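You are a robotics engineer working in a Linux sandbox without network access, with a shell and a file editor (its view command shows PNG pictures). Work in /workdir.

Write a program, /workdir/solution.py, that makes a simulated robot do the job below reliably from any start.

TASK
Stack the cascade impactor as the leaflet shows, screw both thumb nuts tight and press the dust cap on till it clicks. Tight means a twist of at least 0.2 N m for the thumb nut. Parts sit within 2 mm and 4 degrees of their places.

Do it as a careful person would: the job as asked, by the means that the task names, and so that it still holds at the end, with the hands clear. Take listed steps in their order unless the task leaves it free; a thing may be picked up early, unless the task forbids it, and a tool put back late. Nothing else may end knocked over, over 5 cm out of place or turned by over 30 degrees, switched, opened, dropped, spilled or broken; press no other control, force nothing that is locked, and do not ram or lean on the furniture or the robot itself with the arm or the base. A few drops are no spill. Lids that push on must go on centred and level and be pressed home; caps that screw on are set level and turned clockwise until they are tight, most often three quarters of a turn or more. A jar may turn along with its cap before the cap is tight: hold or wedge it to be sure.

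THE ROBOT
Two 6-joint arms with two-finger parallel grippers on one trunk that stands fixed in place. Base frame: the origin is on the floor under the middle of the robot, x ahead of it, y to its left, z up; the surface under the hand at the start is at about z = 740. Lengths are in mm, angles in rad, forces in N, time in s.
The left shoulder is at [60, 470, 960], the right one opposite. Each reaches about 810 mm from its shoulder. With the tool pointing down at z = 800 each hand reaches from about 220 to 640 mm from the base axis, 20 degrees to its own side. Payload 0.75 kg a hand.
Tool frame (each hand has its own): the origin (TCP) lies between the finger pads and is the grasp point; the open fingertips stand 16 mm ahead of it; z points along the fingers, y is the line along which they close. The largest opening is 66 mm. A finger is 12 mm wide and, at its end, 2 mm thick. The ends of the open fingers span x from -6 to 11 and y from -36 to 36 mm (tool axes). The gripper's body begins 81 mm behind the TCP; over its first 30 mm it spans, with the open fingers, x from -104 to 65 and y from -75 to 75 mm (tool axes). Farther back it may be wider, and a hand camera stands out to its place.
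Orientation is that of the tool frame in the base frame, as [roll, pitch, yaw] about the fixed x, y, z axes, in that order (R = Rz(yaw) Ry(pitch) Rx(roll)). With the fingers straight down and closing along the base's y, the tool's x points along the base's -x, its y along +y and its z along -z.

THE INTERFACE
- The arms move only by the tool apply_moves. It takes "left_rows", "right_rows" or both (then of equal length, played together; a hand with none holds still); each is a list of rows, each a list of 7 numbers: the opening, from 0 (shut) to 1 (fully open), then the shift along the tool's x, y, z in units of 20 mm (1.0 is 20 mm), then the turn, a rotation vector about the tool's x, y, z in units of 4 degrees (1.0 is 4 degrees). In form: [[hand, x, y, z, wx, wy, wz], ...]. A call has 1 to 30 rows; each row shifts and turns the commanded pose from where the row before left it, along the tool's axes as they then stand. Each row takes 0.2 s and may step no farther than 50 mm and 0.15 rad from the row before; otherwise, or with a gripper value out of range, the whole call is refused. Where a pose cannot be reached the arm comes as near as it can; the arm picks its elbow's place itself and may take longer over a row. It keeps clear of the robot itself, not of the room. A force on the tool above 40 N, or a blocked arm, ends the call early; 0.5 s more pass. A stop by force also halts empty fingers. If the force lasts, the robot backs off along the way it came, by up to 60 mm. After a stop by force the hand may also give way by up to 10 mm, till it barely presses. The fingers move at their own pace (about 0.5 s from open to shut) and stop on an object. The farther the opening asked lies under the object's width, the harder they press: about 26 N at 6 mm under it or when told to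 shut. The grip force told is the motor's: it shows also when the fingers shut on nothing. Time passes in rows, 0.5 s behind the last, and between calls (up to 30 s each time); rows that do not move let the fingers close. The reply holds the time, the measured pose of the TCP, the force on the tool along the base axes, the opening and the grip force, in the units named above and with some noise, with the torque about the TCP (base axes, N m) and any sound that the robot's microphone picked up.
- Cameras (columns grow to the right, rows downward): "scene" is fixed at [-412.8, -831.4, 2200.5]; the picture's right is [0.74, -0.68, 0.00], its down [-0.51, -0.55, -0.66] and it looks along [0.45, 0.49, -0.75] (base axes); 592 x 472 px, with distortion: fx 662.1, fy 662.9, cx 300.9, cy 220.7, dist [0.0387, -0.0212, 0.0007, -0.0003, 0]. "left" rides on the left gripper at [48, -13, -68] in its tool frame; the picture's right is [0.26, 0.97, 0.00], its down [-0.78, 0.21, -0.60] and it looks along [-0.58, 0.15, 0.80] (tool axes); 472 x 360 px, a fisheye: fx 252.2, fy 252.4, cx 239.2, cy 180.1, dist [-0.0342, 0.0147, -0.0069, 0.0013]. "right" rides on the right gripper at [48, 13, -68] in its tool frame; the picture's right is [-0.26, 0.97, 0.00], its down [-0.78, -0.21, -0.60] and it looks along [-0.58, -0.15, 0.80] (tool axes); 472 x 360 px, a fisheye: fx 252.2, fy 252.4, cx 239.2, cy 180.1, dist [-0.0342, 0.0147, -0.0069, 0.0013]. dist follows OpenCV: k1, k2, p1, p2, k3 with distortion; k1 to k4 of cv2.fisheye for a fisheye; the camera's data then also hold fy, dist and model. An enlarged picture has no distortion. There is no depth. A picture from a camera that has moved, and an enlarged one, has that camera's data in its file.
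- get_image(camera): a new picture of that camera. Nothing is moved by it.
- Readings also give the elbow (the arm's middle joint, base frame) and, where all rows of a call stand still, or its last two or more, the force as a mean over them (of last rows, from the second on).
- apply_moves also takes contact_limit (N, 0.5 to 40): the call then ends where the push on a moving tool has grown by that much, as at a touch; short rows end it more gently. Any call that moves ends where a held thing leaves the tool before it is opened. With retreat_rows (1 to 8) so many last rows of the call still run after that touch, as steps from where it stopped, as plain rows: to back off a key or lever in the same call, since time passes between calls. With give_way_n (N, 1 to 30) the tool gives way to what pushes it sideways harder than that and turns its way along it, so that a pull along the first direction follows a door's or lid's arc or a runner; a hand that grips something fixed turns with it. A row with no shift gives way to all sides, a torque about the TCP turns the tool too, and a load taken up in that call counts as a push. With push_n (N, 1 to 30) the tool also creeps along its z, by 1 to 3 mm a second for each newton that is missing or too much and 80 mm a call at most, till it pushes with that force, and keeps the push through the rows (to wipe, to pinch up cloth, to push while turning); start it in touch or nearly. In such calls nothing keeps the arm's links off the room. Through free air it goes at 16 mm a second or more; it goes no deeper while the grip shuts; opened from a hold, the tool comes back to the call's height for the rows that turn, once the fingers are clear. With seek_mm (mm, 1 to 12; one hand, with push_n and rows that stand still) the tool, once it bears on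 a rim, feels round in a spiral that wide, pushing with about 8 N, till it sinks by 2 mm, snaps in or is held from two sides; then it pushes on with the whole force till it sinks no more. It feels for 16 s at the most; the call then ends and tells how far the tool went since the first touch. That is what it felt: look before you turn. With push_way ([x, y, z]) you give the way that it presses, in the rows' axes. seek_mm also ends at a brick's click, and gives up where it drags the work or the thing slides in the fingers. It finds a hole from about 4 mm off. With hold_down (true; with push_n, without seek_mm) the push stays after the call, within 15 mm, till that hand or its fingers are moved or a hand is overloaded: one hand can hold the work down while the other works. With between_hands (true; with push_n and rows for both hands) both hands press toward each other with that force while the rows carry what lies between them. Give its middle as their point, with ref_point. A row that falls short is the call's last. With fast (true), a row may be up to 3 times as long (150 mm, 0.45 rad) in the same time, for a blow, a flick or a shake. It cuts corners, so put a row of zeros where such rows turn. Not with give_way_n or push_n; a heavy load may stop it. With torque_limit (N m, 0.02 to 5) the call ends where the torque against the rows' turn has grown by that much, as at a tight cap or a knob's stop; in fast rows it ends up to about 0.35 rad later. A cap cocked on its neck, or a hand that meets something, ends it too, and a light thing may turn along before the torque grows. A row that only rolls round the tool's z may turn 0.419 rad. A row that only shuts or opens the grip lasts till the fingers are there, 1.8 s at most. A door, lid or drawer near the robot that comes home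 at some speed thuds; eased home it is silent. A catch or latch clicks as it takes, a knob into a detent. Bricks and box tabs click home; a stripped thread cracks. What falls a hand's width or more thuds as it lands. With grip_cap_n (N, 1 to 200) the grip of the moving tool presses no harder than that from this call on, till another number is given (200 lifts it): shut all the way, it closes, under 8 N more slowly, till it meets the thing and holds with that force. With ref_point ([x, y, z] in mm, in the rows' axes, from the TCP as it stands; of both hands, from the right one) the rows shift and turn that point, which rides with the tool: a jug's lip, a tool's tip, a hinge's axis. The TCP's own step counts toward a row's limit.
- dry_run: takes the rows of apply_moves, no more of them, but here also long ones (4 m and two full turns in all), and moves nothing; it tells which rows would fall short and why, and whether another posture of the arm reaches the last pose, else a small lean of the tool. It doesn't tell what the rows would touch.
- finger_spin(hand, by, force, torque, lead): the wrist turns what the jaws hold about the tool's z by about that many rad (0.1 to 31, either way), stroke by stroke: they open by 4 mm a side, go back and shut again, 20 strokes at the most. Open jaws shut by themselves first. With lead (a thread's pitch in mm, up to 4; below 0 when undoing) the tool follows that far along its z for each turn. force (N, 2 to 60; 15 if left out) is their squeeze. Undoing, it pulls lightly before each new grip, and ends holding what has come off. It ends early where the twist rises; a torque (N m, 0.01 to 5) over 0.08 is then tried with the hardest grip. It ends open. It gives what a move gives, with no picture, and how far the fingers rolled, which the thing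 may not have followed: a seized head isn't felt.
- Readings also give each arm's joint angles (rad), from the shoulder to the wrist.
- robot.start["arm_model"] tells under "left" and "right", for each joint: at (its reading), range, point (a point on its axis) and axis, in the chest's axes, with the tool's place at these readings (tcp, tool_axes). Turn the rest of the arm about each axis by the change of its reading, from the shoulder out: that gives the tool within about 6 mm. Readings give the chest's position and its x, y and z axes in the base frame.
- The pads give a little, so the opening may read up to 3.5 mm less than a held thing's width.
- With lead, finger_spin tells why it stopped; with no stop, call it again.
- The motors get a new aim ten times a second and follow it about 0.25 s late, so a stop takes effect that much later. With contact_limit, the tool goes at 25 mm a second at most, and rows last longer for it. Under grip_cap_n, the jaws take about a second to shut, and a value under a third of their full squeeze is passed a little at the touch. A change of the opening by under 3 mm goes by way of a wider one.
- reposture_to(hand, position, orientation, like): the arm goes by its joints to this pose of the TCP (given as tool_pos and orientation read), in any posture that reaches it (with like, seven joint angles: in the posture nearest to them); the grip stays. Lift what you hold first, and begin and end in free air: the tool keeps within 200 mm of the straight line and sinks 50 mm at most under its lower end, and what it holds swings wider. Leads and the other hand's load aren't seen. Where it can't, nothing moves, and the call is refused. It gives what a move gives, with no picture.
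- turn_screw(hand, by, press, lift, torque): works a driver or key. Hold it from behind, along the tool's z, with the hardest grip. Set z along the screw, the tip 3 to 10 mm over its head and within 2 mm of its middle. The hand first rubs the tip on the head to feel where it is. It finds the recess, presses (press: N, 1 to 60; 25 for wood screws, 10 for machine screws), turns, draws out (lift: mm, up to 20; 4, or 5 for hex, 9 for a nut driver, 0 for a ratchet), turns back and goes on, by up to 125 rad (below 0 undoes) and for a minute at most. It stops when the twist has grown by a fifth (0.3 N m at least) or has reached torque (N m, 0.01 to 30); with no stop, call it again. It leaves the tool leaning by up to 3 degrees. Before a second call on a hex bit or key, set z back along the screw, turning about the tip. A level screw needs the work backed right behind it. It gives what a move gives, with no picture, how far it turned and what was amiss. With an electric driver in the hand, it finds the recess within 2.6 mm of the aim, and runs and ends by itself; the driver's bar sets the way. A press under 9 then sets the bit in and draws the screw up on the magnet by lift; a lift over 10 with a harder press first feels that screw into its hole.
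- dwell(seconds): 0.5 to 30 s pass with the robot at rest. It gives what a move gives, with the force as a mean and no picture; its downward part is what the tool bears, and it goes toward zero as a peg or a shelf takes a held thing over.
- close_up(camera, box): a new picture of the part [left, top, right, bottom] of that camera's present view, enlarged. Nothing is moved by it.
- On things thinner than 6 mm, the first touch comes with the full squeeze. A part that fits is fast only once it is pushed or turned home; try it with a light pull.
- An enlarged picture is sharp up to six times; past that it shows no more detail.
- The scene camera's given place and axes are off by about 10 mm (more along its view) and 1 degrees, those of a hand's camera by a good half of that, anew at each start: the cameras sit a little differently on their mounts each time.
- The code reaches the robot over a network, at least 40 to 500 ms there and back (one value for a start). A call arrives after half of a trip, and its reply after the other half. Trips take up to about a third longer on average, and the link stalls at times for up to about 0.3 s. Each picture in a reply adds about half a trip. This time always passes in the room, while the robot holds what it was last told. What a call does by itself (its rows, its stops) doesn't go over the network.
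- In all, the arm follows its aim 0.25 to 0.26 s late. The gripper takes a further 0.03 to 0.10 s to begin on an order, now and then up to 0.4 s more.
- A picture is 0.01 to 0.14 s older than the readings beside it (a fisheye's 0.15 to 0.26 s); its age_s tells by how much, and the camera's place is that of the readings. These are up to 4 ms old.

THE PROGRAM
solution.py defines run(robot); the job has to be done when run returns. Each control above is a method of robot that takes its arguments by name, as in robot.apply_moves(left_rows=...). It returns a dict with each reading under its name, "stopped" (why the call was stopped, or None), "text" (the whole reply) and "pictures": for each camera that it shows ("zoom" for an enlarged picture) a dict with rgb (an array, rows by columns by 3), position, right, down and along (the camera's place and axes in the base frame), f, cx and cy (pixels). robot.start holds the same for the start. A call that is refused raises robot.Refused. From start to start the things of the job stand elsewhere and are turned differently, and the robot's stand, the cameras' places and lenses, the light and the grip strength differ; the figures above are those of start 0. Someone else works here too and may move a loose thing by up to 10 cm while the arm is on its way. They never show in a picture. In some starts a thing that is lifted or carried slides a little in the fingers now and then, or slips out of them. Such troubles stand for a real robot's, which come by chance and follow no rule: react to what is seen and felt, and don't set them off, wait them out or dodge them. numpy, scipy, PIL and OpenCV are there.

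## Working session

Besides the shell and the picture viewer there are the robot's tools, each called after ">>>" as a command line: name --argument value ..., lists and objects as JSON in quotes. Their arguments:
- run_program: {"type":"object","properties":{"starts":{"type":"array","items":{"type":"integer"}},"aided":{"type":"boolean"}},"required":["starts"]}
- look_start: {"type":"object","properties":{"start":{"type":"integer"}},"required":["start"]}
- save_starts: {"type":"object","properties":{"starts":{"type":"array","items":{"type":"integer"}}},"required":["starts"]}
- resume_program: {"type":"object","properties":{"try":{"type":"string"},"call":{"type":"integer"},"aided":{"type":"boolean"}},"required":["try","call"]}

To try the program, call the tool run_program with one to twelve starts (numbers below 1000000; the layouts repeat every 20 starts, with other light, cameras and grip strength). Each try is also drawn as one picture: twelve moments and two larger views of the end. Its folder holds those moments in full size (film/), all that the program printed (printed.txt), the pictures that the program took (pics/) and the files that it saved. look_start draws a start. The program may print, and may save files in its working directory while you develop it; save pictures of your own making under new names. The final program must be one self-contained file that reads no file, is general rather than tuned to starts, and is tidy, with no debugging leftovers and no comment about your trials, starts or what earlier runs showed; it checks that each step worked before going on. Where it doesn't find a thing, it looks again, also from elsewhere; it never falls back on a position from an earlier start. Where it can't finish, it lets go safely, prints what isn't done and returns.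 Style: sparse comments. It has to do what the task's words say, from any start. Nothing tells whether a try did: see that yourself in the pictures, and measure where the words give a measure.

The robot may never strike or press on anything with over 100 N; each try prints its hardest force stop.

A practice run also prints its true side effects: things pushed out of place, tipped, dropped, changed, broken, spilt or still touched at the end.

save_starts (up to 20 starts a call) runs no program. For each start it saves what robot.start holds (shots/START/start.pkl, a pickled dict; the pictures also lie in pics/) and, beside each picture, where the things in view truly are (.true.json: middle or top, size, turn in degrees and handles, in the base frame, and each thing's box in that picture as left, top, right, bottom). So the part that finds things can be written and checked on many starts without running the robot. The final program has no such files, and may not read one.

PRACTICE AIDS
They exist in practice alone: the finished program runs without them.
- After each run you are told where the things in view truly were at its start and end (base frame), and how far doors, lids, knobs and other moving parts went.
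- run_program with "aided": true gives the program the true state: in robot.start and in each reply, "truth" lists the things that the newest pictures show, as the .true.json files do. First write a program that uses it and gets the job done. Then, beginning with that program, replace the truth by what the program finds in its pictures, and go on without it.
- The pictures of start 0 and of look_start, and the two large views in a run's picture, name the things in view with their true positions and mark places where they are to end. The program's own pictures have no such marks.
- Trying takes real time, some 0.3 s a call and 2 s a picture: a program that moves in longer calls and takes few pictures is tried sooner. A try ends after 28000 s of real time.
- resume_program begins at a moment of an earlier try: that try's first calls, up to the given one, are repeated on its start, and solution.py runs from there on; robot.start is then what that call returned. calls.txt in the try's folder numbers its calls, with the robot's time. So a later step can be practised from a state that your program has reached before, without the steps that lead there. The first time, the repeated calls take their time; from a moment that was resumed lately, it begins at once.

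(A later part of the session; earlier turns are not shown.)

```bash
cd /workdir; cat src/h_*.py src/i_*.py
```

```text
from g_world import *
from contextlib import suppress

FULL_GAP = 66.0
COMPLIANCE = np.array([3, 2.7, 2.6, 15, 15, 30]) / 1000
# Per joint, in mrad: a fixed part, and a part for each N m of weight that it bears.
SAG = np.array([[0, 2.5, 0, 0, 0, 0], [0, 2.25, 2.47, 13, 6, 0]])
FRICTION = np.array([[2.7, 3.3, 5.3, 2.3, 2.7, 2.9], [0, 1.49, 0.42, 0, 0, 0]])
ROW_SHIFT, ROW_TURN = 20.0, np.radians(4)


class Setback(Exception):
    """A step did not go as planned."""


def joint_distance(a, b):
    """Roughly how far the hand's parts move between two postures, in mm."""
    return max(np.linalg.norm((b - a) * [500, 450, 350, 200, 250, 150]), 0.1)


class Arm:
    """Moves one arm by joint readings, allowing for its sag and friction."""

    def __init__(self, side, robot, world):
        self.side, self.robot, self.world = side, robot, world
        self.opening = FULL_GAP
        self.trim, self.drag = np.zeros(6), np.zeros(6)
        self.way = np.zeros(6)
        self.load, self.grip = None, None
        self.clicked = False
        self.outward = np.sign(SHOULDER[side][1])
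        self.signs = np.array([-1, 1, 1, -1, 1, -1]) if side == 'left' else np.ones(6)
        self.rest = inverse(side, frame(leaning(-0.6 * self.outward, -0.2), (300, 420 * self.outward, 1010)))
        self.read(robot.start)
        self.aim = self.q.copy()

    def read(self, reply):
        side = self.side
        told = frame(Rotation.from_euler('xyz', reply[side + '_orientation']).as_matrix(), reply[side + '_tool_pos'])
        coarse = np.array(reply[side + '_joint angles'])[[0, 1, 3, 4, 5, 6]] * self.signs
        fine = inverse(side, told, coarse, -0.1)
        self.q = coarse if fine is None or np.abs(fine - coarse).max() > 0.02 else fine
        self.gap = reply[side + '_finger_gap']
        self.force, self.torque = np.array(reply[side + '_ft_force']), np.array(reply[side + '_ft_torque'])
        heard = str(reply.get('heard'))
        self.clicked = (self.clicked or 'snap' in heard or 'click' in heard) and 'pop' not in heard

    @property
    def pose(self):
        return self.world.tool(self.side, self.q)

    def aim_for(self, q, way=0):
        """The aim at which the joints come to q, moving this way (-1 to 1) against their friction."""
        weight = weight_torques(self.side, q)
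        sag = (SAG[0] + SAG[1] * weight) / 1000
        friction = (FRICTION[0] + FRICTION[1] * weight) / 1000
        return q + self.trim + way * (self.drag + friction) - sag

    def play(self, aims=(), rest=2):
        rows, hand = [], float(np.clip(self.opening / FULL_GAP, 0, 1))
        for aim in aims:
            stride = difference(forward(self.side, aim), forward(self.side, self.aim))
            parts = int(max(np.linalg.norm(stride[:3]) / 45, np.linalg.norm(stride[3:]) / 0.135)) + 1
            for q in np.linspace(self.aim, aim, parts + 1)[1:]:
                step = inv(forward(self.side, self.aim)) @ forward(self.side, q)
                rows.append(np.r_[hand, step[:3, 3] / ROW_SHIFT, rotvec(step[:3, :3]) / ROW_TURN].tolist())
                self.aim = q
        rows += [[hand] + [0.0] * 6] * rest
        for k in range(0, len(rows), 30):
            reply = self.robot.apply_moves(**{self.side + '_rows': rows[k:k + 30]})
            self.read(reply)
            if reply['stopped']:
                self.aim = self.q
                raise Setback(f"{self.side} arm: {reply['stopped']}")

    def reposture(self, aim):
        T = forward(self.side, aim)
        self.read(self.robot.reposture_to(hand=self.side, position=T[:3, 3].tolist(),
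                                          orientation=Rotation.from_matrix(T[:3, :3]).as_euler('xyz').tolist(),
                                          like=np.insert(aim * self.signs, 2, 0.0).tolist()))
        self.aim = aim

    def resync(self):
        """Commands the present aim outright, which undoes the drift that many rows add up to."""
        with suppress(self.robot.Refused):
            self.reposture(self.aim)
            self.trim = self.trim / 2

    def lead(self, route, rest=0):
        """Passes through joint readings, leading each joint against its friction."""
        ways = np.clip(np.gradient([self.q, *route], axis=0)[1:] / 0.0003, -1, 1)
        aims = [self.aim_for(q, way) for q, way in zip(route, ways)]
        self.play([*aims, aims[-1], self.aim_for(route[-1])], rest)

    def follow(self, waypoints, step=25.0):
        """Travels through joint waypoints, easing in and out."""
        route = np.array([self.q, *waypoints])
        marks = np.cumsum([0] + [joint_distance(a, b) for a, b in zip(route, route[1:])])
        count = int(marks[-1] / step) + 3
        speed = np.minimum(np.minimum(np.arange(count), np.arange(count)[::-1]) + 0.5, 3)
        run = np.cumsum(speed) / speed.sum() * marks[-1]
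        self.lead(np.stack([np.interp(run, marks, joint) for joint in route.T], 1), rest=1)

    def joints(self, T, near=None):
        q = self.world.joints(self.side, T, self.q if near is None else near, 0.0)
        if q is None:
            raise Setback(f'{self.side} arm cannot reach {np.round(T[:3, 3])}')
        return q

    def glide(self, T, step=5.0):
        """Goes slowly along a straight line to a pose."""
        here = self.pose
        change = difference(T, here)
        turn = np.linalg.norm(change[3:])
        count = int(max(np.linalg.norm(change[:3]) / step, turn / 0.05)) + 2
        route = [self.joints(nudge(here, change * t)) for t in np.sin(np.linspace(0, np.pi / 2, count + 1))]
        way = self.joints(nudge(here, change * np.repeat([1, turn > 0.02], 3))) - self.q
        self.way = way = np.clip(way / 0.0007, -1, 1)
        aims = [self.aim_for(q, way) for q in route[1:]]
        self.play([self.aim_for(route[0], way / 2), *aims, aims[-1], self.aim_for(route[-1])], rest=0)

    def sweep(self, poses):
        route = [self.q]
        for T in poses:
            route.append(self.joints(T, route[-1]))
        self.lead(route[1:])

    def strain(self, T, before):
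        """Steps on from the last pose to this one and keeps pushing; only the wrist's roll is left to trail."""
        q = self.joints(T)
        way = np.clip((q - self.joints(before)) / 0.0003, -0.85, 0.85) * [1, 1, 1, 1, 1, 0]
        self.play([self.aim_for(q, way)], rest=0)

    def settle(self, T, within=0.5, tries=5):
        """Corrects what friction has left of the way to a pose."""
        for _ in range(tries):
            miss = difference(T, self.pose)
            turn = np.linalg.norm(miss[3:])
            if np.linalg.norm(miss[:3] / within) < 1 and turn < 0.02:
                return True
            short = np.clip(self.joints(nudge(self.pose, miss * np.repeat([1, 0.4], 3))) - self.q, -0.008, 0.008)
            self.trim = np.clip(0.9 * self.trim + 0.25 * short, -0.008, 0.008)
            self.drag = np.clip(0.9 * self.drag + 0.15 * short * self.way, -0.002, 0.003)
            self.glide(T)
        return False

    def press(self, q, point, force):
        """Loads the soft joints so that the hand, staying at q, pushes straight down at this point."""
        axes, points = joint_axes(self.side, q)
        torques = (np.cross(point - points, -force * UP) * axes).sum(1) / 1000
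        self.play(np.linspace(self.aim, self.aim_for(q) + COMPLIANCE * torques, 4)[1:], rest=0)

    def look(self):
        view = EdgeView(self.robot.get_image(camera=self.side)['pictures'][self.side])
        view.side, view.q, view.gap = self.side, self.q, self.gap
        return view
from h_arm import *
import itertools

STAND_FRONT, STAND_TOP, WALL_BEHIND_LEAFLET = 178.0, 840.0, 120.0
LEAST_WRIST_BEND = 0.24


def prism(outline, y_from, y_to, spacing=11.0):
    """Points over a body with this (x, z) outline."""
    outline = np.array(outline, float)
    rim = np.vstack([np.linspace(a, b, int(np.linalg.norm(b - a) / spacing) + 1, endpoint=False)
                     for a, b in zip(outline, np.roll(outline, -1, 0))])
    ys = np.linspace(y_from, y_to, int((y_to - y_from) / spacing) + 2)
    return np.array([(x, y, z) for x, z in rim for y in ys] +
                    [(x, y, z) for x, z in (rim[::2] + rim.mean(0)) / 2 for y in (y_from, y_to)])


def hand_body(side):
    y = 15 if side == 'right' else -15
    return np.vstack([prism([(-20, -70), (20, -70), (20, -100), (-20, -100)], -76, 76),
                      prism([(42, -77), (55, -67), (70, -86), (55, -98), (25, -110)], y - 11, y + 11),
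                      prism([(-20, -90), (-105, -97), (-118, -119), (-80, -142), (-25, -125)], -29, 29),
                      prism([(-28, -110), (28, -110), (28, -225), (-28, -225)], -30, 30, 20)])


def finger_points(gap):
    sections = np.concatenate([Fingers(gap).sections(side) for side in (-1, 1)], 1)
    return np.vstack([sections, (sections[1:] + sections[:-1]) / 2]).reshape(-1, 3)


def outline_points(solids):
    return np.vstack([s.fixed[::4, :3] for s in solids])


class Planner:
    """Keeps one arm, and what it holds, clear of the room."""

    def __init__(self, arm):
        self.arm, self.world = arm, arm.world
        self.body = hand_body(arm.side)

    def cloud(self, gap, load=None, grip=None):
        held = [apply(grip, outline_points(load.solids))] if load else []
        return np.vstack([self.body, finger_points(gap), *held])

    def reach(self, T, margin=0.03):
        q = self.world.joints(self.arm.side, T, margin=margin)
        return q if q is not None and q[4] > LEAST_WRIST_BEND + 3 * margin else None

    def clearance(self, postures, cloud, ignore=(), table=True):
        world, side = self.world, self.arm.side
        P, girth = [], []
        for q in postures:
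            T = world.tool(side, q)
            P += [apply(T, cloud), np.linspace(apply(T, (0, 0, -HAND_LENGTH)), elbow_of(side, q), 12)]
            girth += [np.zeros(len(cloud)), np.full(12, 45.0)]
        P, girth = np.vstack(P), np.concatenate(girth)
        x, y, z = apply(inv(world.leaflet), P).T
        face = z * np.sin(LEAFLET_LEAN) - x * np.cos(LEAFLET_LEAN)
        gaps = [beyond(face - 8, np.abs(y) - LEAFLET_HALF_WIDTH - 12, z - LEAFLET_HEIGHT, x - 120) - girth,
                beyond(P[:, 0] - STAND_FRONT, P[:, 2] - STAND_TOP) - girth,
                world.leaflet[0, 3] + WALL_BEHIND_LEAFLET - P[:, 0] - girth]
        if table:
            gaps.append(P[:, 2] - TABLE - girth)
        for thing in world.on_table():
            T = world.pose(thing)
            near = P[:, 2] - girth < TABLE + thing.kind.height + 70
            near &= np.hypot(P[:, 0] - T[0, 3], P[:, 1] - T[1, 3]) - girth < thing.kind.radius + 30
            if thing not in ignore and near.any():
                gaps.append(distance(thing.solids, apply(inv(T), P[near])) - girth[near])
        return min(g.min() for g in gaps)

    def route(self, goal, margin=14.0, detours=()):
        """Joint waypoints to the goal by the shortest way that stays clear."""
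        arm = self.arm
        cloud = self.cloud(max(arm.gap, arm.opening), arm.load, arm.grip)
        nodes = [arm.q, goal, arm.rest]
        for q in (arm.q, goal, (arm.q + goal) / 2):
            T = self.world.tool(arm.side, q)
            inward = unit((SHOULDER[arm.side] - T[:3, 3]) * [1, 1, 0])
            shifts = (0, 90 * inward, -70 * T[:3, 2] * [1, 1, 0], *detours)
            for rise, shift in itertools.product((0, 35, 80, 150, 230), shifts):
                via = self.reach(frame(T[:3, :3], T[:3, 3] + rise * UP + shift))
                if via is not None and self.clearance([via], cloud) > margin:
                    nodes.append(via)
        ends = [min(self.clearance([q], cloud) - 2, margin) for q in nodes[:2]]
        length = np.array([[joint_distance(a, b) for b in nodes] for a in nodes])
        slack = {}

        def spare(i, j):
            if (i, j) not in slack:
                wanted = min([margin] + [ends[k] for k in (i, j) if k < 2])
                slack[i, j] = self.clearance(np.linspace(nodes[i], nodes[j], int(length[i, j] / 12) + 2), cloud) - wanted
            return slack[i, j]

        paths = [(0, *vias, 1) for n in range(3) for vias in itertools.permutations(range(2, len(nodes)), n)]
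        for path in sorted(paths, key=lambda p: sum(length[leg] + 10 for leg in zip(p, p[1:]))):
            if all(spare(*leg) >= 0 for leg in zip(path, path[1:])):
                return [nodes[k] for k in path[1:]]
        if not detours:
            return self.route(goal, 9.0, [35 * rot_z(a)[:, 0] for a in np.radians(range(0, 360, 60))])
        raise Setback(f'no free way for the {arm.side} arm')
```

```bash
cd /workdir; cat src/j_*.py
```

```text
from i_plan import *
from harness import note  # dev

PAD = np.array([3.7, 0.0, 10.0])
SNUG, TIGHT = 0.18, 0.22
PUSH_GAP = 46.0
Grasp = namedtuple('Grasp', 'cost hand heading lean q roll', defaults=[0.0])


def wide(kind):
    return min(kind.width + 16, FULL_GAP)


def grip_pose(kind, place, heading, lean, roll=0.0):
    R = rot(roll * rot_z(heading)[:3, 0]) @ leaning(heading, lean)
    lowest = min((R @ (x, 0, FINGERTIP))[2] for x in FINGER[0, 1:3])
    height = max(kind.tip_height, 1 + wide(kind) / 2 * abs(roll))
    return frame(R, place + np.r_[-(R @ PAD)[:2], height - lowest])


def push_pose(base, heading, lean):
    """The tool pose at which the fingertips meet the side of the base's slab."""
    R, way = leaning(heading, lean), rot_z(heading)[:, 0]
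    half = SLAB.half[np.abs(way @ base[:3, :2]).argmax()]
    return frame(R, base[:3, 3] - half * way + 10 * UP - R @ (FINGER[0, 1], 0, FINGERTIP))


def backed(T, back, up):
    """A tool pose drawn back against its heading, and raised."""
    return frame(T[:3, :3], T[:3, 3] - back * unit(np.cross(T[:3, 1], UP)) + up * UP)


def hover(T, scale=1.0):
    return backed(T, 60 * scale * max(-T[2, 0], 0), 42 * scale * -T[2, 2])


def tilt(T):
    return np.arccos(np.clip(T[2, 2], -1, 1))


def yaw_of(T):
    return np.arctan2(T[1, 0], T[0, 0])


def heading_of(T):
    return np.arctan2(-T[0, 1], T[1, 1])


def cheapest(options):
    return sorted((o for o in options if o.cost < np.inf), key=lambda o: o.cost)


class Hand(Planner):
    """One arm with its camera: looks, picks and sets down."""

    view, lean = None, 0.0
    goal, shunned = None, ()

    def look(self, *first):
        arm, world = self.arm, self.world
        view = self.view = arm.look()
        world.mask_fingers(view)
        if arm.load:
            seen = self.between_fingers(arm.load, arm.grip)
            arm.grip = arm.grip if seen is None else seen
            view.carried.append((arm.load.solids, inv(world.mount[arm.side]) @ arm.grip))
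        before = arm.pose  # dev
        seen = world.update(view, first)
        note('look', arm.side, [t.name for t in first if t not in seen], len(seen), difference(arm.pose, before) * [1, 1, 1, 1e3, 1e3, 1e3], view=view, hand=self)  # dev
        return all(t in seen for t in first)

    def between_fingers(self, thing, expected):
        """Where the last picture shows a thing in the tool's frame, though it may have slid or pivoted; else None."""
        view, solids = self.view, thing.solids
        view.pose, view.blockers = self.world.mount[view.side], view.carried[:1]
        pivots = [frame(rot_y(a), PAD) @ frame(None, -PAD) @ expected for a in np.radians(np.arange(-30, 31, 3))]
        starts = sorted((view.search(solids, T, 16, (0.94, 0.97, 1.0, 1.03, 1.06)) for T in pivots), key=lambda s: -s[0])
        fits = [view.fit(solids, T, spread(1.3, 0.04), widths=(3, 2, 1.5, 1, 1))
                for T in (expected, starts[0][1], starts[1][1])]
        fit = max(fits, key=lambda f: f.match + 0.02 * (f is fits[0]) - 0.01 * np.linalg.norm((f.pose - expected)[:3, 3]))
        note('load', [round(float(f.match), 2) for f in fits], difference(fit.pose, expected) * [1, 1, 1, 57.3, 57.3, 57.3], self.arm.gap)  # dev
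        return fit.pose if fit.match > 0.3 else None

    def travel(self, T):
        goal = self.goal = self.reach(T, 0.0)
        if goal is None:
            raise Setback(f'{self.arm.side} arm cannot reach {np.round(T[:3, 3])}')
        self.arm.follow(self.route(goal), 18.0 if self.arm.load else 28.0)

    def park(self):
        self.goal = None
        if joint_distance(self.arm.q, self.arm.rest) > 30:
            self.arm.follow(self.route(self.arm.rest), 28.0)

    def rate(self, poses, cloud, ignore=(), least=3.0, margin=0.03):
        """What it costs to pass through these poses (infinite if out of reach or too tight), and the first posture."""
        postures = [self.reach(T, margin) for T in poses]
        if any(q is None for q in postures):
            return np.inf, None
        room = [self.clearance([q], cloud, ignore, table=False) for q in (*postures, (postures[0] + postures[1]) / 2)]
        if min(room) < least:
            return np.inf, None
        strain = max(0.2 * abs(q[3]) + 0.1 * abs(q[5]) + 3 * max(0.7 - q[4], 0) + 3 * max(0.9 - q[2], 0)
                     + 25 * max(0.68 - q[2], 0) + 2 * max(q[2] - 2.4, 0) for q in postures)
        failed = sum(2.5 * np.exp(-(joint_distance(q, postures[0]) / 90) ** 2) for q in self.shunned)
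        return np.sum(6 / np.minimum(room, 20) - 0.3) + strain + failed, postures[0]

    def grasps(self, thing, T, lean, rolls=(0,)):
        """Ways to take or leave a thing that stands on the table at this pose."""
        headings = np.radians(np.arange(-180, 180, 10))
        if thing.name == 'yoke bar' or thing.sideways:
            headings = yaw_of(T) + np.array([0, np.pi])
        cloud, found = self.cloud(wide(thing.kind)), []
        for heading, roll in itertools.product(headings, rolls):
            G = grip_pose(thing.kind, T[:3, 3], heading, lean, roll)
            cost, q = self.rate([hover(G, 1.3), G, backed(G, 0, 36)], cloud, [thing], 4.0)
            found.append(Grasp(cost + 30 * abs(roll), self, heading, lean, q, roll))
        return cheapest(found)

    def pick(self, thing, grasp):
        """Lifts a thing off the table, unless it turns out to lie otherwise than was thought."""
        arm, world = self.arm, self.world

        def goal():
            return grip_pose(thing.kind, world.pose(thing)[:3, 3], grasp.heading, grasp.lean, grasp.roll)

        arm.opening, self.lean = wide(thing.kind), grasp.lean
        self.travel(hover(goal(), 1.3))
        world.unsettle(thing, 1.5)
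        seen = self.look(thing)
        if thing.doubtful and not world.examine(self.view, thing) and not thing.doubtful:
            return False
        if not seen or thing.doubtful:
            raise Setback(f'the {thing.name} is not where it was')
        arm.glide(backed(goal(), 0, 4), 7.0)
        if not self.look(thing):
            raise Setback(f'the {thing.name} is not between the fingers')
        arm.glide(goal())
        arm.settle(goal(), np.array([1.0, 1.0, 0.7]), 3)
        note('at grip', difference(arm.pose, goal()) * [1, 1, 1, 1e3, 1e3, 1e3])  # dev
        self.close_on(thing, world.pose(thing))
        arm.glide(backed(arm.pose, 0, 36), 7.0)
        self.look()
        return True

    def squeeze(self, thing):
        self.arm.opening = thing.kind.width - 10
        self.arm.play()
        if not -5 < self.arm.gap - thing.kind.width < 2:
            raise Setback(f'the fingers missed the {thing.name}')

    def loosen(self, thing, room=9.0):
        self.arm.opening = thing.kind.width + room
        self.arm.play()

    def turn(self, nut, poses, warily):
        """One stroke on a nut; tells whether it met resistance."""
        self.squeeze(nut)
        for part in np.array_split(poses, len(poses) // 3 if warily else 1):
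            self.arm.sweep(part)
            note('turned', self.arm.force, self.arm.torque * 100)  # dev
            if warily and self.arm.torque[2] > SNUG:
                return True
        return False

    def wring(self, nut, poses):
        """Turns in small steps, at first empty to feel the wrist's own friction; gives the twist reached beyond that."""
        arm, felt = self.arm, []
        for before, T in zip(poses, poses[1:]):
            if len(felt) == 2:
                self.squeeze(nut)
            arm.strain(T, before)
            note('strain', difference(arm.pose, T)[:3], arm.gap)  # dev
            felt.append(arm.torque[2])
            twist = np.mean(np.sort(felt)[-2:]) - max(np.mean(felt[:2]), 0.03)
            if twist > TIGHT + 0.1 and len(felt) > 5:
                break
        note('wring', np.array(felt) * 100)  # dev
        return twist

    def close_on(self, thing, T):
        arm = self.arm
        self.squeeze(thing)
        arm.load, arm.grip = thing, inv(arm.pose) @ T
        thing.loose, thing.doubtful = False, True
        arm.grip[:3, :3] = rot(np.cross(arm.grip[:3, 2], arm.grip[:3, 2] * [1, 0, 1])) @ arm.grip[:3, :3]
        arm.grip[1, 3] = 0

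    def carrying(self, T, grasp):
        """The tool pose that brings the load upright to this pose."""
        R, grip = leaning(grasp.heading, grasp.lean), self.arm.grip
        for _ in range(2):
            R = rot(np.cross(R @ grip[:3, 2], UP)) @ R
        if self.arm.load.name == 'yoke bar':
            x, y, _ = T[:3, :3].T @ R @ grip[:3, 0]
            R = rot_z(-np.arctan(y / x)) @ R
        return frame(R, T[:3, 3] - R @ grip[:3, 3])

    def release(self):
        thing, self.arm.load = self.arm.load, None
        self.loosen(thing, 0.5)
        self.loosen(thing, 4.0)

    def set_down(self, put, spot):
        arm, thing = self.arm, self.arm.load

        def goal():
            R = leaning(put.heading, put.lean)
            rim = thing.kind.radius * np.sin(tilt(frame(R) @ arm.grip))
            G = frame(R, spot[:3, 3] - R @ arm.grip[:3, 3] + (0.3 * rim - 1) * UP)
            return backed(G, 0, max(grip_pose(thing.kind, spot[:3, 3], put.heading, put.lean)[2, 3] - 2 - G[2, 3], 0))

        self.travel(backed(goal(), 0, 36))
        self.look()
        arm.glide(goal())
        self.world.put(thing, arm.pose @ arm.grip, 3.0)
        thing.loose = True
        self.release()
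        arm.opening = wide(thing.kind)
        arm.glide(hover(arm.pose, 1.3), 7.0)
        thing.doubtful = not self.look(thing) or put.lean != self.lean

    def shove(self, push, far):
        """Slides the base over the table with both fingertips."""
        arm, world, base = self.arm, self.world, self.world.base
        arm.opening = PUSH_GAP
        self.travel(backed(push_pose(world.pose(base), push.heading, push.lean), 30, 40))
        if not self.look(base):
            raise Setback('the base is not where it was')
        G, way = push_pose(world.pose(base), push.heading, push.lean), rot_z(push.heading)[:, 0]
        arm.settle(backed(G, 10, 0), np.array([3.0, 3.0, 1.0]))
        try:
            arm.glide(backed(G, -0.7 * far, 0), 2.0)
            lag = 0.7 * far - difference(arm.pose, G)[:3] @ way
            note('shove', difference(arm.pose, G)[:3], arm.force)  # dev
            arm.glide(backed(G, -far - min(lag, 12), 0), 2.0)
            note('shove', difference(arm.pose, G)[:3], arm.force)  # dev
        finally:
            world.put(base, frame(None, max(difference(arm.pose, G)[:3] @ way, 0) * way) @ world.pose(base), 3.0)
        arm.glide(backed(arm.pose, 12, 3))
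        arm.glide(backed(arm.pose, 18, 37), 7.0)
        if not self.look(base):
            raise Setback('the base is not where it was pushed')

    def back_out(self):
        """Lets go of anything but a load, and rises clear of the work."""
        arm = self.arm
        arm.play()
        if arm.load and arm.gap < arm.load.kind.width - 6:
            arm.load = None
        if not arm.load and arm.gap > arm.opening + 3:
            arm.opening = arm.gap + 6
            arm.play()
        if joint_distance(arm.q, arm.rest) > 60:
            for rise in (45, 30, 15):
                if self.reach(backed(arm.pose, 0, rise), 0.0) is not None:
                    arm.glide(backed(arm.pose, 0, rise), 4.0)
                    break
```

```bash
cd /workdir; cat src/k_*.py
```

```text
from j_hand import *

# Where each hand looks from: x, y outward, z, heading inward, lean.
OUTLOOKS = np.array([(380, 440, 1000, 1.5, -0.45), (420, 330, 1000, 1.2, -0.3), (300, 300, 1000, 1.6, -0.3),
                     (410, 170, 1010, 1.4, -0.2), (310, 120, 1010, 1.6, -0.15), (360, 30, 1020, 1.5, 0.0)])
OUTLOOK_SHIFTS = [(0, 0, 0, 0, 0), (15, -20, -10, -0.15, 0.08), (-15, 40, -10, 0.1, -0.1)]
# A part's place on the base (along the rods' line, height) and how far above it the part first engages.
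Step = namedtuple('Step', 'name along level entry')
STEPS = [Step('filter holder', 0, 35, SPIGOT), Step('collection plate', 0, 46, SPIGOT),
         Step('blue stage', 0, 57, SPIGOT), Step('collection plate', 0, 71, SPIGOT),
         Step('green stage', 0, 82, SPIGOT), Step('collection plate', 0, 96, SPIGOT),
         Step('yellow stage', 0, 107, SPIGOT), Step('collection plate', 0, 121, SPIGOT),
         Step('red stage', 0, 132, SPIGOT), Step('inlet cone', 0, 146, SPIGOT), Step('yoke bar', 0, 169, 32),
         Step('thumb nut', -ROD_OFFSET, 178, 11), Step('thumb nut', ROD_OFFSET, 178, 11), Step('dust cap', 0, 191, 10)]
Transfer = namedtuple('Transfer', 'cost thing take put')
MIDDLE_LEAN = np.radians(8)


def swing(take, put):
    """How far a load tips on the way between two postures."""
    side = take.hand.arm.side
    upright = forward(side, take.q)[2, :3]
    return np.arccos(min(forward(side, (take.q + put.q) / 2)[2, :3] @ upright, 1))


def transfers(thing, takes, puts):
    return [Transfer(take.cost + put.cost + 8 * swing(take, put) + joint_distance(take.q, put.q) / 400, thing, take, put)
            for take in takes for put in puts]


def faces(grasp, sense, thing, T):
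    return not thing.sideways or sense * np.cos(grasp.heading - yaw_of(T)) > 0


def approach(G, step, hand):
    """Rings come in between the rods; other parts wait to one side, where they do not hide their place."""
    if step.entry == SPIGOT:
        return backed(G, 62, step.entry + 14)
    return backed(G, 0, TUBE_TOP + 13 - step.level) @ frame(None, (0, 25 * hand.arm.outward, 0))


def rate_delivery(G, step, hand, least=1.5, margin=0.03):
    cloud = hand.cloud(KINDS[step.name].width + 4)
    return hand.rate([approach(G, step, hand), backed(G, 0, step.entry + 9), G], cloud, (), least, margin)


class Bench:
    """Finds the parts on the table and gets them into a hand."""

    def __init__(self, robot):
        self.robot, self.world = robot, World()
        self.hands = [Hand(Arm(side, robot, self.world)) for side in SHOULDER]
        self.tours, self.shoves = 0, []

    def make_room(self, hand=None):
        for other in self.hands:
            if other is hand:
                hand.arm.resync()
            else:
                other.park()

    def tour(self):
        """Pictures of the whole table, each time from somewhat different places."""
        views, outlooks = [], OUTLOOKS + OUTLOOK_SHIFTS[self.tours % len(OUTLOOK_SHIFTS)]
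        for hand in self.hands:
            arm, own = hand.arm, []
            arm.opening = FULL_GAP
            for x, y, z, heading, lean in outlooks:
                arm.follow([inverse(arm.side, frame(leaning(-heading * arm.outward, lean), (x, y * arm.outward, z)))], 35.0)
                own.append(arm.look())
            arm.follow([arm.rest], 35.0)
            if not self.tours:
                self.world.find_mount(own)
            views += own
        for view in views:
            self.world.mask_fingers(view)
        self.tours += 1
        return views

    def prepare(self):
        for hand in self.hands:
            hand.arm.reposture(hand.arm.rest)
        self.world.survey(self.tour())
        for _ in range(2):
            if not all(thing.known for thing in self.world.things):
                self.world.review(self.tour())

    def seat(self, step):
        return self.world.pose(self.world.base) @ frame(None, (step.along, 0, step.level))

    def deliveries(self, hand, step, lean):
        seat, found = self.seat(step), []
        if step.entry == SPIGOT:
            turns = [side + skew for side in (-90, 90) for skew in (0, -5, 5, -10, 10, -15, 15)]
        else:
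            turns = range(0, 360, 180 if step.name == 'yoke bar' else 10)
        for heading in yaw_of(seat) + np.radians(turns):
            cost, q = rate_delivery(grip_pose(KINDS[step.name], seat[:3, 3], heading, lean), step, hand)
            found.append(Grasp(cost + 6 * lean**2 * (step.entry != SPIGOT), hand, heading, lean, q))
        return cheapest(found)[:4]

    def ways_in(self, step, ring_leans=(47, 52, 57)):
        leans = ring_leans if step.entry == SPIGOT else (0, 12, 24, 35, 45)
        found = [self.deliveries(hand, step, lean) for hand in self.hands for lean in np.radians(leans)]
        return [puts for puts in found if puts]

    def ways_off(self, thing, T):
        for leans, rolls in (((-30, 0, 25, 45), [0]), (range(-40, 51, 10), [0, -0.11, 0.11])):
            found = [hand.grasps(thing, T, lean, rolls)[:6] for hand in self.hands for lean in np.radians(leans)]
            if any(found):
                return sorted((takes for takes in found if takes), key=lambda takes: takes[0].cost)[:6]
        return []

    def direct(self, thing, T, ways):
        return cheapest(t for puts in ways for t in transfers(thing, puts[0].hand.grasps(thing, T, puts[0].lean), puts))[:1]

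    def across(self, thing, ways, spot):
        return cheapest(t for takes in ways for t in transfers(thing, takes, takes[0].hand.grasps(thing, spot, takes[0].lean)))[:1]

    def free_spots(self, thing):
        """Poses on the mat with room around them, nearest to the thing first."""
        world = self.world
        P = np.array([(x, y, TABLE + 7) for x in np.arange(280, world.leaflet[0, 3] - 50, 20) for y in range(-360, 361, 20)])
        room = np.min([distance(t.solids, apply(inv(world.pose(t)), P)) for t in world.on_table() if t is not thing], 0)
        room = np.minimum(room, world.leaflet[0, 3] - P[:, 0]) - thing.kind.radius
        merit = np.where(room > 12, 6 * np.minimum(room, 45) - np.linalg.norm(P - world.pose(thing)[:3, 3], axis=1), -np.inf)
        while merit.max() > -np.inf:
            x, y, _ = P[merit.argmax()]
            merit[np.linalg.norm(P[:, :2] - (x, y), axis=1) < 35] = -np.inf
            for yaw in thing.yaws(45):
                yield frame(rot_z(yaw), (x, y, TABLE))

    def relay(self, thing, ways, limit, twice=True):
        """A move across the table that leaves the thing better placed for these ways on, or the first of two such."""
        fair = min(puts[0].cost for puts in ways) + 3.5
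        takes = self.ways_off(thing, self.world.pose(thing)) if limit > fair else []
        best, goals = None, []
        for spot in self.free_spots(thing):
            if not takes or limit < fair:
                break
            for onward in self.direct(thing, spot, ways):
                goals.append((onward.cost, spot))
                for move in self.across(thing, takes, spot) if onward.cost < limit else []:
                    best, limit = (move, spot), onward.cost - 0.5
        if limit == np.inf and goals and twice:
            beyond_reach = self.ways_off(thing, min(goals, key=lambda goal: goal[0])[1])
            return self.relay(thing, beyond_reach, limit, False) if beyond_reach else None
        return best

    def next_move(self, step, things):
        """A transfer and its spot on the table, which is None where the part can go straight in."""
        ways = self.ways_in(step)
        plans = cheapest(t for thing in things for t in self.direct(thing, self.world.pose(thing), ways))
        for thing in things if ways else []:
            relay = self.relay(thing, ways, plans[0].cost - 4 if plans else np.inf)
            if relay:
                return relay
        return (plans[0], None) if plans else None

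    def pushes(self, far):
        """Ways to push the base by one of its sides into free room, with the pose that it then has."""
        world, base = self.world, self.world.base
        T = world.pose(base)
        for k in range(4):
            heading = yaw_of(T) + k * np.pi / 2
            way = rot_z(heading)[:, 0]
            after, found = frame(None, far * way) @ T, []
            room = [SLAB.distance(apply(inv(after), world.pose(t)[:3, 3])) - t.kind.radius
                    for t in world.on_table() if t is not base]
            room.append(-apply(inv(world.leaflet) @ after, outline_points([SLAB]))[:, 0].max())
            for hand, lean in itertools.product(self.hands, np.radians((25, 35, 45, 52)) if min(room) > 8 else []):
                G, cloud = push_pose(T, heading, lean), hand.cloud(PUSH_GAP)
                cost, q = hand.rate([backed(G, 30, 40), backed(G, 10, 0)], cloud)
                found.append(Grasp(cost + hand.rate([G, backed(G, -far - 12, 0)], cloud, [base])[0], hand, heading, lean, q))
            yield from ((push, after) for push in cheapest(found)[:1])

    def make_way(self, step, things):
        """Pushes the base aside where that brings a part within reach."""
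        world, base, helpful = self.world, self.world.base, []
        state = world.x.copy()
        for far, push, after in [(far, *option) for far in (45.0, 90.0) for option in self.pushes(far)]:
            world.x[base.slot][:2] = after[:2, 3]
            found = self.next_move(step, things)
            helpful += [(push.cost + found[0].cost + far / 45, push, far)] if found else []
        world.x = state
        if not helpful:
            raise Setback(f'no way to bring the {step.name} to its place')
        _, push, far = min(helpful, key=lambda option: option[0])
        self.make_room(push.hand)
        self.shoves.append((push.heading, world.pose(base)))
        push.hand.shove(push, far)

    def push_back(self):
        while self.shoves:
            heading, before = self.shoves[-1]
            far = difference(self.world.pose(self.world.base), before)[:3] @ rot_z(heading)[:, 0]
            for push, _ in list(self.pushes(far)) if far > 12 else []:
                if np.cos(push.heading - heading) < -0.7:
                    self.make_room(push.hand)
                    push.hand.shove(push, far)
            self.shoves.pop()

    def take(self, transfer):
        hand = transfer.take.hand
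        self.make_room(hand)
        note('==', transfer.thing.name, hand.arm.side, np.array([transfer.cost, transfer.take.cost, transfer.put.cost]), np.degrees([transfer.take.heading, transfer.put.heading, transfer.put.lean, transfer.take.roll, swing(transfer.take, transfer.put)]))  # dev
        return hand.pick(transfer.thing, transfer.take)

    def ways_round(self, thing, T, turn):
        """Grasps after which the hand can tip a part by this angle, each with the sense in which its lean changes."""
        found = [(take, sense) for hand, sense in itertools.product(self.hands, (1, -1))
                 for take in hand.grasps(thing, T, MIDDLE_LEAN - sense * turn / 2)[:2] if faces(take, sense, thing, T)]
        return sorted(found, key=lambda way: way[0].cost)

    def tip_over(self, thing, after):
        """Tips a part by up to a quarter turn; where no hand can do so, moves it to where one can."""
        T, before = self.world.pose(thing), thing.tip
        turn = np.clip(before - after, -np.pi / 2, np.pi / 2)
        takes, moves = self.ways_round(thing, T, turn), []
        if not takes:
            after, turn = before, 0.0
            takes = [(ways[0], sense) for ways in self.ways_off(thing, T) for sense in (1, -1) if faces(ways[0], sense, thing, T)]
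        thing.tip_to(after)
        for spot in self.free_spots(thing) if takes else []:
            onward = [take.cost for take, _ in self.ways_round(thing, spot, min(after, np.pi / 2))[:1]] if after else [0]
            for cost, (take, sense) in itertools.product(onward, takes):
                puts = take.hand.grasps(thing, spot, take.lean + sense * turn)
                moves += [(cost + take.cost + put.cost + joint_distance(take.q, put.q) / 400, take, sense, put, spot)
                          for put in puts if faces(put, sense, thing, spot)]
            if any(move[0] < 6 + len(moves) / 40 for move in moves):
                break
        thing.tip_to(before)
        if not moves:
            raise Setback(f'no way to stand the {thing.name} up')
        cost, take, sense, put, spot = min(moves, key=lambda move: move[0])
        if self.take(Transfer(cost, thing, take, put)):
            arm = take.hand.arm
            if not thing.sideways:
                x, y, _ = sense * arm.grip[1, :3]
                arm.grip = arm.grip @ frame(rot_z(np.arctan2(-x, y)))
            body = arm.grip @ thing.lie
            thing.tip_to(after)
            arm.grip = body @ inv(thing.lie)
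            take.hand.set_down(put, spot)

    def put_aside(self, hand):
        arm, thing = hand.arm, hand.arm.load
        self.world.put(thing, arm.pose @ arm.grip, 3.0)
        held = Grasp(0.0, hand, heading_of(arm.pose), hand.lean, arm.q)
        moves = [(move, spot) for spot in itertools.islice(self.free_spots(thing), 24)
                 for move in self.across(thing, [[held]], spot)]
        if not moves:
            raise Setback(f'no free place for the {thing.name}')
        move, spot = min(moves, key=lambda m: m[0].cost)
        hand.set_down(move.put, spot)

    def fetch(self, step):
        """Picks up a part for this step, handing it on over the table where that helps."""
        world = self.world
        things = [t for t in world.named(step.name) if t in world.on_table()]
        if not things or not world.base.known:
            raise Setback(f"the {'base' if things else step.name} is not in sight")
        for _ in range(10):
            fallen = [thing for thing in things if thing.tip]
            if fallen:
                self.tip_over(fallen[0], 0.0 if fallen[0].sideways else np.pi / 2)
                continue
            move, spot = self.next_move(step, things) or (None, None)
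            if move is None:
                self.make_way(step, things)
            elif self.take(move):
                if spot is None:
                    return move.put
                move.put.hand.set_down(move.put, spot)
        raise Setback(f'the {step.name} does not get within reach')
```

```bash
cd /workdir; cat src/l_*.py
```

```text
from k_job import *
from harness import save  # dev

STROKE_STEP, THREAD_LEAD = np.radians(7.5), 1.25 / (2 * np.pi)
NUT_RUN, STRAIGHT = 7.0, 1.2
TRIES = 7
# Shifts of the tool (y outward) for a second view of a peg, best first.
SECOND_LOOKS = [(0, 45, -55), (20, 45, -35), (20, 35, -15), (30, 0, -45), (-25, 0, -25), (30, 0, -10)]


class Job(Bench):
    """Builds the impactor step by step."""

    def __init__(self, robot):
        super().__init__(robot)
        self.done, self.part = 0, None
        self.mounted = False

    def watch_base(self, hand):
        self.world.unsettle(self.world.base, 0.7)
        if hand.look(self.world.base):
            return True
        self.world.unsettle(self.world.base, 3.0)
        note('BASE NOT SEEN')  # dev
        return self.world.confirm(hand.view, self.world.base)

    def find_base(self, hand):
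        if not self.watch_base(hand):
            raise Setback('the base is not where it was')
        return hand.view

    def sight(self, step, views, solids):
        """A part's seat as these of the base's solids alone show it in the pictures, and whether they showed."""
        world, seen = self.world, False
        T, slack = world.pose(world.base), spread((1.0, 1.0, 0.5), (0.0003, 0.0003, 0.007))
        for view in views:
            view.pose = world.camera(view)
            world.block(view, world.base, solids)
            fit = view.fit(solids, T, slack, widths=(4, 3, 2, 1.5, 1, 1))
            note('sight', round(fit.match, 2), fit.points, difference(fit.pose, world.pose(world.base)) * [1, 1, 1, 1e3, 1e3, 1e3])  # dev
            if fit.match > 0.38:
                T, seen = fit.pose, True
                slack = np.linalg.inv(np.linalg.inv(slack) + fit.information) + spread(0.2, 0.0003)
        return T @ frame(None, (step.along, 0, step.level)), seen

    def come_near(self, step, put):
        """Brings the load beside its place; gives the pictures taken there, for a peg from two sides."""
        hand, arm, views = put.hand, put.hand.arm, []

        def near():
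            return approach(hand.carrying(self.seat(step), put), step, hand)

        if step.entry != SPIGOT:
            cloud = hand.cloud(arm.gap, arm.load, arm.grip)
            for x, y, z in SECOND_LOOKS:
                far = near() @ frame(None, (x, y * arm.outward, z))
                if hand.rate([far, near()], cloud, least=7.0)[0] < 9:
                    hand.travel(far)
                    views += [hand.view for seen in [self.watch_base(hand)] if seen]
                    break
        hand.travel(near())
        if not self.watch_base(hand) and not views:
            raise Setback('the base is not where it was')
        if rate_delivery(hand.carrying(self.seat(step), put), step, hand, 0.3, 0.0)[0] == np.inf:
            raise Setback(f'the {step.name} has slid too far in the fingers')
        if arm.pose[2, 3] < near()[2, 3] - 4:
            arm.glide(near())
        return views + [hand.view]

    def lower(self, put, seat, start, end):
        """Lines the load up just above `start` and lowers it to `end`; tells how high above the seat it stays."""
        hand, arm = put.hand, put.hand.arm
        G = hand.carrying(seat, put)
        arm.glide(backed(G, 0, start + 2.5))
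        arm.settle(backed(G, 0, start + 2.5), np.array([0.6, 0.6, 2.0]))
        note('above', difference(arm.pose, G) * [1, 1, 1, 1e3, 1e3, 1e3], arm.force)  # dev
        arm.glide(backed(G, 0, end), 2.0)
        note('down', difference(arm.pose, G) * [1, 1, 1, 1e3, 1e3, 1e3], arm.force)  # dev
        return (arm.pose @ arm.grip)[2, 3] - seat[2, 3]

    def stack(self, step, put):
        """Sets a ring into the one below. Rings have play, so each is drawn toward the base's axis."""
        hand, arm, world = put.hand, put.hand.arm, self.world
        views = self.come_near(step, put)
        for _ in range(4):
            arm.glide(backed(hand.carrying(self.seat(step), put), 0, step.entry + 9), 6.0)
            self.watch_base(hand)
            views.append(hand.view)
            mouth, seen = self.sight(step, views, world.rings[-1:] or world.rigid)
            if not seen:
                raise Setback('the top of the stack is not in sight')
            to_axis = difference(self.sight(step, views, world.rigid)[0], mouth) * [1, 1, 0, 0, 0, 0]
            height = self.lower(put, nudge(mouth, np.clip(to_axis, -0.6, 0.6)), step.entry, -1)
            if height < step.entry - 1.3:
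                centred = hand.carrying(nudge(mouth, np.clip(to_axis, -1.5, 1.5)), put)
                arm.settle(backed(centred, 0, height - 0.5), np.array([0.9, 0.9, 4.0]), 2)
                note('centred', to_axis[:2], difference(arm.pose, centred)[:3])  # dev
                return
            views = []
        raise Setback(f'the {step.name} does not go in')

    def slip_over(self, step, put, pegs):
        """Brings the load down over pegs: (solids, height at which the load meets them, how far it must go on)."""
        hand, arm = put.hand, put.hand.arm
        for ahead in (0, 0, 1.5, -1.5):
            views, shift = self.come_near(step, put), frame(None, ahead * rot_z(put.heading)[:, 0])
            seats = [shift @ self.sight(step, views, solids)[0] for solids, _, _ in pegs]
            arm.glide(backed(hand.carrying(seats[0], put), 0, step.entry + 8))
            if all(self.lower(put, seat, top, top - depth - 5.5) < top - depth for seat, (_, top, depth) in zip(seats, pegs)):
                return seats[-1]
            arm.glide(backed(hand.carrying(seats[0], put), 0, TUBE_TOP + 10 - step.level), 3.0)
        raise Setback(f'the {step.name} does not go on')

    def insert(self, step, put):
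        tube = self.world.rings[-1:]
        if step.name == 'yoke bar':
            seat = self.slip_over(step, put, [(tube, step.entry, 3), (RODS, ROD_TOP - step.level, 3)])
            put.hand.arm.glide(backed(put.hand.carrying(seat, put), 0, 1), 3.0)
        elif step.name == 'thumb nut':
            self.slip_over(step, put, [([RODS[step.along > 0]], step.entry, 2.2)])
        elif step.name == 'dust cap':
            self.slip_over(step, put, [(tube, step.entry, 4)])
        else:
            self.stack(step, put)

    def mount(self, step):
        """Puts a part in its place and lets go; takes it up again where it is seen to sit high or askew."""
        put = self.fetch(step)
        hand, arm = put.hand, put.hand.arm
        self.part = arm.load
        for other in self.hands:
            other.arm.clicked = False
        for _ in range(3):
            self.insert(step, put)
            away = backed(hand.carrying(self.seat(step), put), 60 * (step.entry == SPIGOT), step.entry + 14)
            self.mounted = True
            hand.release()
            self.watch_base(hand)
            seen = hand.between_fingers(self.part, arm.grip)
            if seen is None:
                raise Setback(f'the {step.name} is not seen in its place')
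            T = arm.pose @ seen
            x, y, z = (inv(self.seat(step)) @ T)[:3, 3] - NUT_RUN * (step.name == 'thumb nut') * UP
            note('seat', (inv(self.seat(step)) @ T)[:3, 3], np.degrees(T[:2, 2]))  # dev
            if z < 2 + 1.5 * (step.name == 'dust cap') and np.hypot(x, y) < 4.5 and tilt(T) < 0.02 + 0.8 / self.part.kind.radius:
                arm.glide(away, 8.0)
                return
            hand.close_on(self.part, T)
            self.mounted = False
            arm.glide(backed(arm.pose, 0, step.entry + 12), 3.0)
            hand.look()
        raise Setback(f'the {step.name} does not sit in its place')

    def strokes(self, step):
        """The hand, lean and run of headings (clockwise) that turn a nut best."""
        kind, place, found = KINDS[step.name], self.seat(step)[:3, 3], []
        headings = -STROKE_STEP * np.arange(round(2 * np.pi / STROKE_STEP))
        for hand, lean in itertools.product(self.hands, np.radians((0, 10, 20, 30, 40))):
            cloud = hand.cloud(kind.width + 9)
            poses = [grip_pose(kind, place, heading, lean) for heading in headings]
            rated = 2 * [hand.rate([backed(G, 0, 29), G], cloud) for G in poses]
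            for count, k in itertools.product((7, 10, 13, 17, 21), range(len(headings))):
                costs, postures = zip(*rated[k:k + count])
                if max(costs) < np.inf and np.abs(np.diff(postures, axis=0)).max() < 3 * STROKE_STEP:
                    cost = np.mean(costs) + 8 * lean + 50 / count
                    found.append(Grasp(cost, hand, headings[k] + headings[:count], lean, postures[0]))
        if not found:
            raise Setback('no hand can turn the thumb nut')
        return cheapest(found)[0]

    def screw(self, step):
        plan, nut = self.strokes(step), self.part
        hand, arm, headings = plan.hand, plan.hand.arm, plan.heading
        first = headings[0]
        note('screw', arm.side, np.degrees([plan.lean, headings[0], headings[-1]]))  # dev
        self.make_room(hand)
        place = home = self.seat(step)[:3, 3] + NUT_RUN * UP

        def pose(heading, up=0.0):
            return grip_pose(nut.kind, place + up * UP, heading, plan.lean)

        def find():
            self.find_base(hand)
            expected = frame(None, np.r_[self.seat(step)[:2, 3], place[2]])
            seen = hand.between_fingers(nut, inv(arm.pose) @ expected)
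            if seen is None:
                raise Setback('the thumb nut is not seen on its stud')
            seen = (arm.pose @ seen)[:3, 3]
            note('nut', seen - self.seat(step)[:3, 3], seen - home, arm.trim * 1e3)  # dev
            # Aim a little toward where the nut first stood, or the loose base wanders with the strokes.
            return seen + np.clip(0.3 * (home - seen), -1, 1) * [1, 1, 0]

        arm.opening = nut.kind.width + 9
        hand.travel(pose(first, 22))
        place, snug, proofs = find(), False, 0
        for _ in range(int(16 * np.pi / np.ptp(headings)) + 8):
            arm.resync()
            arm.settle(pose(first), np.array([0.8, 0.8, 1.5]), 3)
            if snug:
                twist = hand.wring(nut, [pose(first - a) for a in np.radians(np.arange(0, 43, 3))])
                snug, proofs = twist > SNUG - 0.06, (proofs + 1) * (twist > TIGHT)
            else:
                low = place[2] - self.seat(step)[2, 3] < 2.2
                snug = hand.turn(nut, [pose(h, (h - first) * THREAD_LEAD) for h in headings[1:]], low)
            hand.loosen(nut)
            if proofs == 2:
                arm.glide(backed(arm.pose, 0, 25))
                return
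            turned = (first + 0.5 - heading_of(arm.pose)) % (2 * np.pi) - 0.5
            arm.sweep([pose(first - a) for a in np.linspace(turned, 0, int(abs(turned) / STROKE_STEP) + 3)])
            place = find()
        raise Setback('the thumb nut does not get tight')

    def press_home(self, step):
        """Pushes on the cap with the shut fingers till it clicks."""
        puts = cheapest(puts[0] for puts in self.ways_in(step))
        if not puts:
            raise Setback('no hand can press the dust cap')
        put, cap = puts[0], self.part
        hand, arm, R = put.hand, put.hand.arm, leaning(put.heading, put.lean)
        tip = np.array([FINGER[0, 2] if put.lean else PAD[0], 0, FINGERTIP])

        def touch(up):
            return frame(R, self.seat(step)[:3, 3] + (cap.kind.height + up) * UP - R @ tip)

        self.make_room(hand)
        hand.travel(touch(14))
        self.find_base(hand)
        arm.opening = 4.0
        arm.glide(touch(5))
        arm.settle(touch(5), np.array([0.8, 0.8, 2.0]))
        arm.glide(touch(0), 2.0)
        q, point = arm.q, apply(arm.pose, tip)
        for force in range(8, 57, 4):
            arm.press(q, point, force)
            note('press', force, arm.force, arm.pose[:3, 3] - self.world.tool(arm.side, q)[:3, 3], arm.clicked)  # dev
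            if arm.force[2] > (12 if any(h.arm.clicked for h in self.hands) else 31):
                break
        arm.press(arm.q, point, 0)
        arm.glide(touch(20))
        if not any(h.arm.clicked for h in self.hands):
            raise Setback('the dust cap does not click')

    def side_views(self):
        """Pictures of the stack from two directions."""
        def stand(hand, heading, lean):
            R = leaning(heading, lean)
            return frame(R, self.seat(STEPS[5])[:3, 3] - R @ apply(self.world.mount[hand.arm.side], (0, 0, 185)))

        def drawback(a, b):
            return a.cost + b.cost + 6 * np.cos(a.heading - b.heading) ** 2 + (a.hand is not b.hand)

        options, views = [], []
        for hand, heading, lean in itertools.product(self.hands, np.radians(range(0, 360, 15)), np.radians((12, 30))):
            cost, q = hand.rate(2 * [stand(hand, heading, lean)], hand.cloud(FULL_GAP), least=15.0)
            options.append(Grasp(cost - lean, hand, heading, lean, q))
        for _, hand, heading, lean, *_ in min(itertools.combinations(cheapest(options), 2), key=lambda two: drawback(*two), default=()):
            self.make_room(hand)
            hand.arm.opening = FULL_GAP
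            hand.travel(stand(hand, heading, lean))
            views.append(self.find_base(hand))
        return views

    def draw_in(self, step, rings, offset):
        """Takes a ring of the stack lightly between the fingers and moves it back by this offset."""
        for put in cheapest(puts[0] for puts in self.ways_in(step, (57, 66, 75)))[:1]:
            hand, arm, kind = put.hand, put.hand.arm, KINDS[step.name]
            note('draw', step.name, arm.side, np.degrees([put.heading, put.lean]))  # dev
            self.make_room(hand)
            arm.opening = kind.width + 6
            hand.travel(backed(grip_pose(kind, self.seat(step)[:3, 3], put.heading, put.lean), 62, 0))
            place = self.sight(step, [self.find_base(hand)], rings)[0][:3, 3]
            there, home = (grip_pose(kind, place - share * offset, put.heading, put.lean) for share in (0, 1))
            arm.settle(backed(there, 28, 0), np.array([1.0, 1.0, 2.0]), 3)
            arm.settle(there, np.array([1.0, 1.0, 2.0]), 2)
            home = nudge(home, difference(arm.pose, there) * np.r_[0, 0, 1, 1, 1, 1])
            arm.opening = kind.width - 2.5
            arm.play()
            arm.settle(home, np.array([0.6, 0.6, 3.0]), 3)
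            note('drawn', difference(arm.pose, home)[:3], arm.gap)  # dev
            for room in (1, 5):
                arm.opening = kind.width + room
                arm.play()
            arm.glide(backed(arm.pose, 60, 0), 6.0)

    def straighten(self):
        """Rings have play and wander as the base is jolted; those that stand out are drawn back to the axis."""
        world = self.world
        for _ in range(3):
            views = self.side_views()
            groups = [world.rings[k - 1:k + 2] for k in range(1, 9)]
            axis, *places = (self.sight(STEPS[0], views, solids)[0][:3, 3] * [1, 1, 0] for solids in (world.rigid, *groups))
            k = np.linalg.norm(places - axis, axis=1).argmax()
            note('bow', *(places - axis)[:, :2])  # dev
            if np.linalg.norm(places[k] - axis) < STRAIGHT:
                return
            self.draw_in(STEPS[k + 1], groups[k], places[k] - axis)

    def recover(self):
        """Empties the hands, draws them back and looks at the whole table again."""
        for hand in self.hands:
            if hand.goal is not None:
                hand.shunned += (hand.goal,)
            hand.back_out()
            if hand.arm.load:
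                self.put_aside(hand)
        self.make_room()
        for hand in self.hands:
            hand.arm.trim = np.zeros(6)
            hand.arm.reposture(hand.arm.rest)
        for thing in self.world.things:
            thing.loose = not thing.built_in
        on_table = self.world.review(self.tour())
        if self.mounted:
            self.part.loose = self.part in on_table
            self.mounted = not self.part.loose

    def assemble(self, step):
        if not self.mounted:
            self.mount(step)
        if step.name == 'thumb nut':
            self.screw(step)
        elif step.name == 'dust cap':
            self.press_home(step)
        self.world.build_in(self.part, (step.along, 0, step.level))
        self.mounted = False

    def persist(self, action, *arguments):
        """Does something, after a setback anew; tells whether it worked."""
        for hand in self.hands:
            hand.shunned = ()
        for attempt in range(TRIES):
            try:
                if attempt and self.world.leaflet is not None:
                    self.recover()
                action(*arguments)
                return True
            except (Setback, self.robot.Refused) as trouble:
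                print(f'Setback: {trouble}')
                note('SETBACK', trouble)  # dev
                save(self, 'x')  # dev
        return False

    def withdraw(self):
        for hand in self.hands:
            try:
                if hand.arm.load:
                    hand.back_out()
                    self.put_aside(hand)
                hand.park()
            except (Setback, self.robot.Refused) as trouble:
                print(trouble)

    def work(self):
        save(self, 0)  # dev
        while self.done < len(STEPS) and self.persist(self.assemble, STEPS[self.done]):
            self.done += 1
            save(self, self.done)  # dev
            if self.done == len(STEPS):
                self.persist(self.push_back)
            if self.world.yoke:
                self.persist(self.straighten)
        self.withdraw()


def run(robot):
    job = Job(robot)
    if job.persist(job.prepare):
        job.work()
    left = ', '.join(step.name for step in STEPS[job.done:])
    print(f'Not done: {left}.' if left else 'The impactor is stacked, both nuts are tight and the cap is on.')
```

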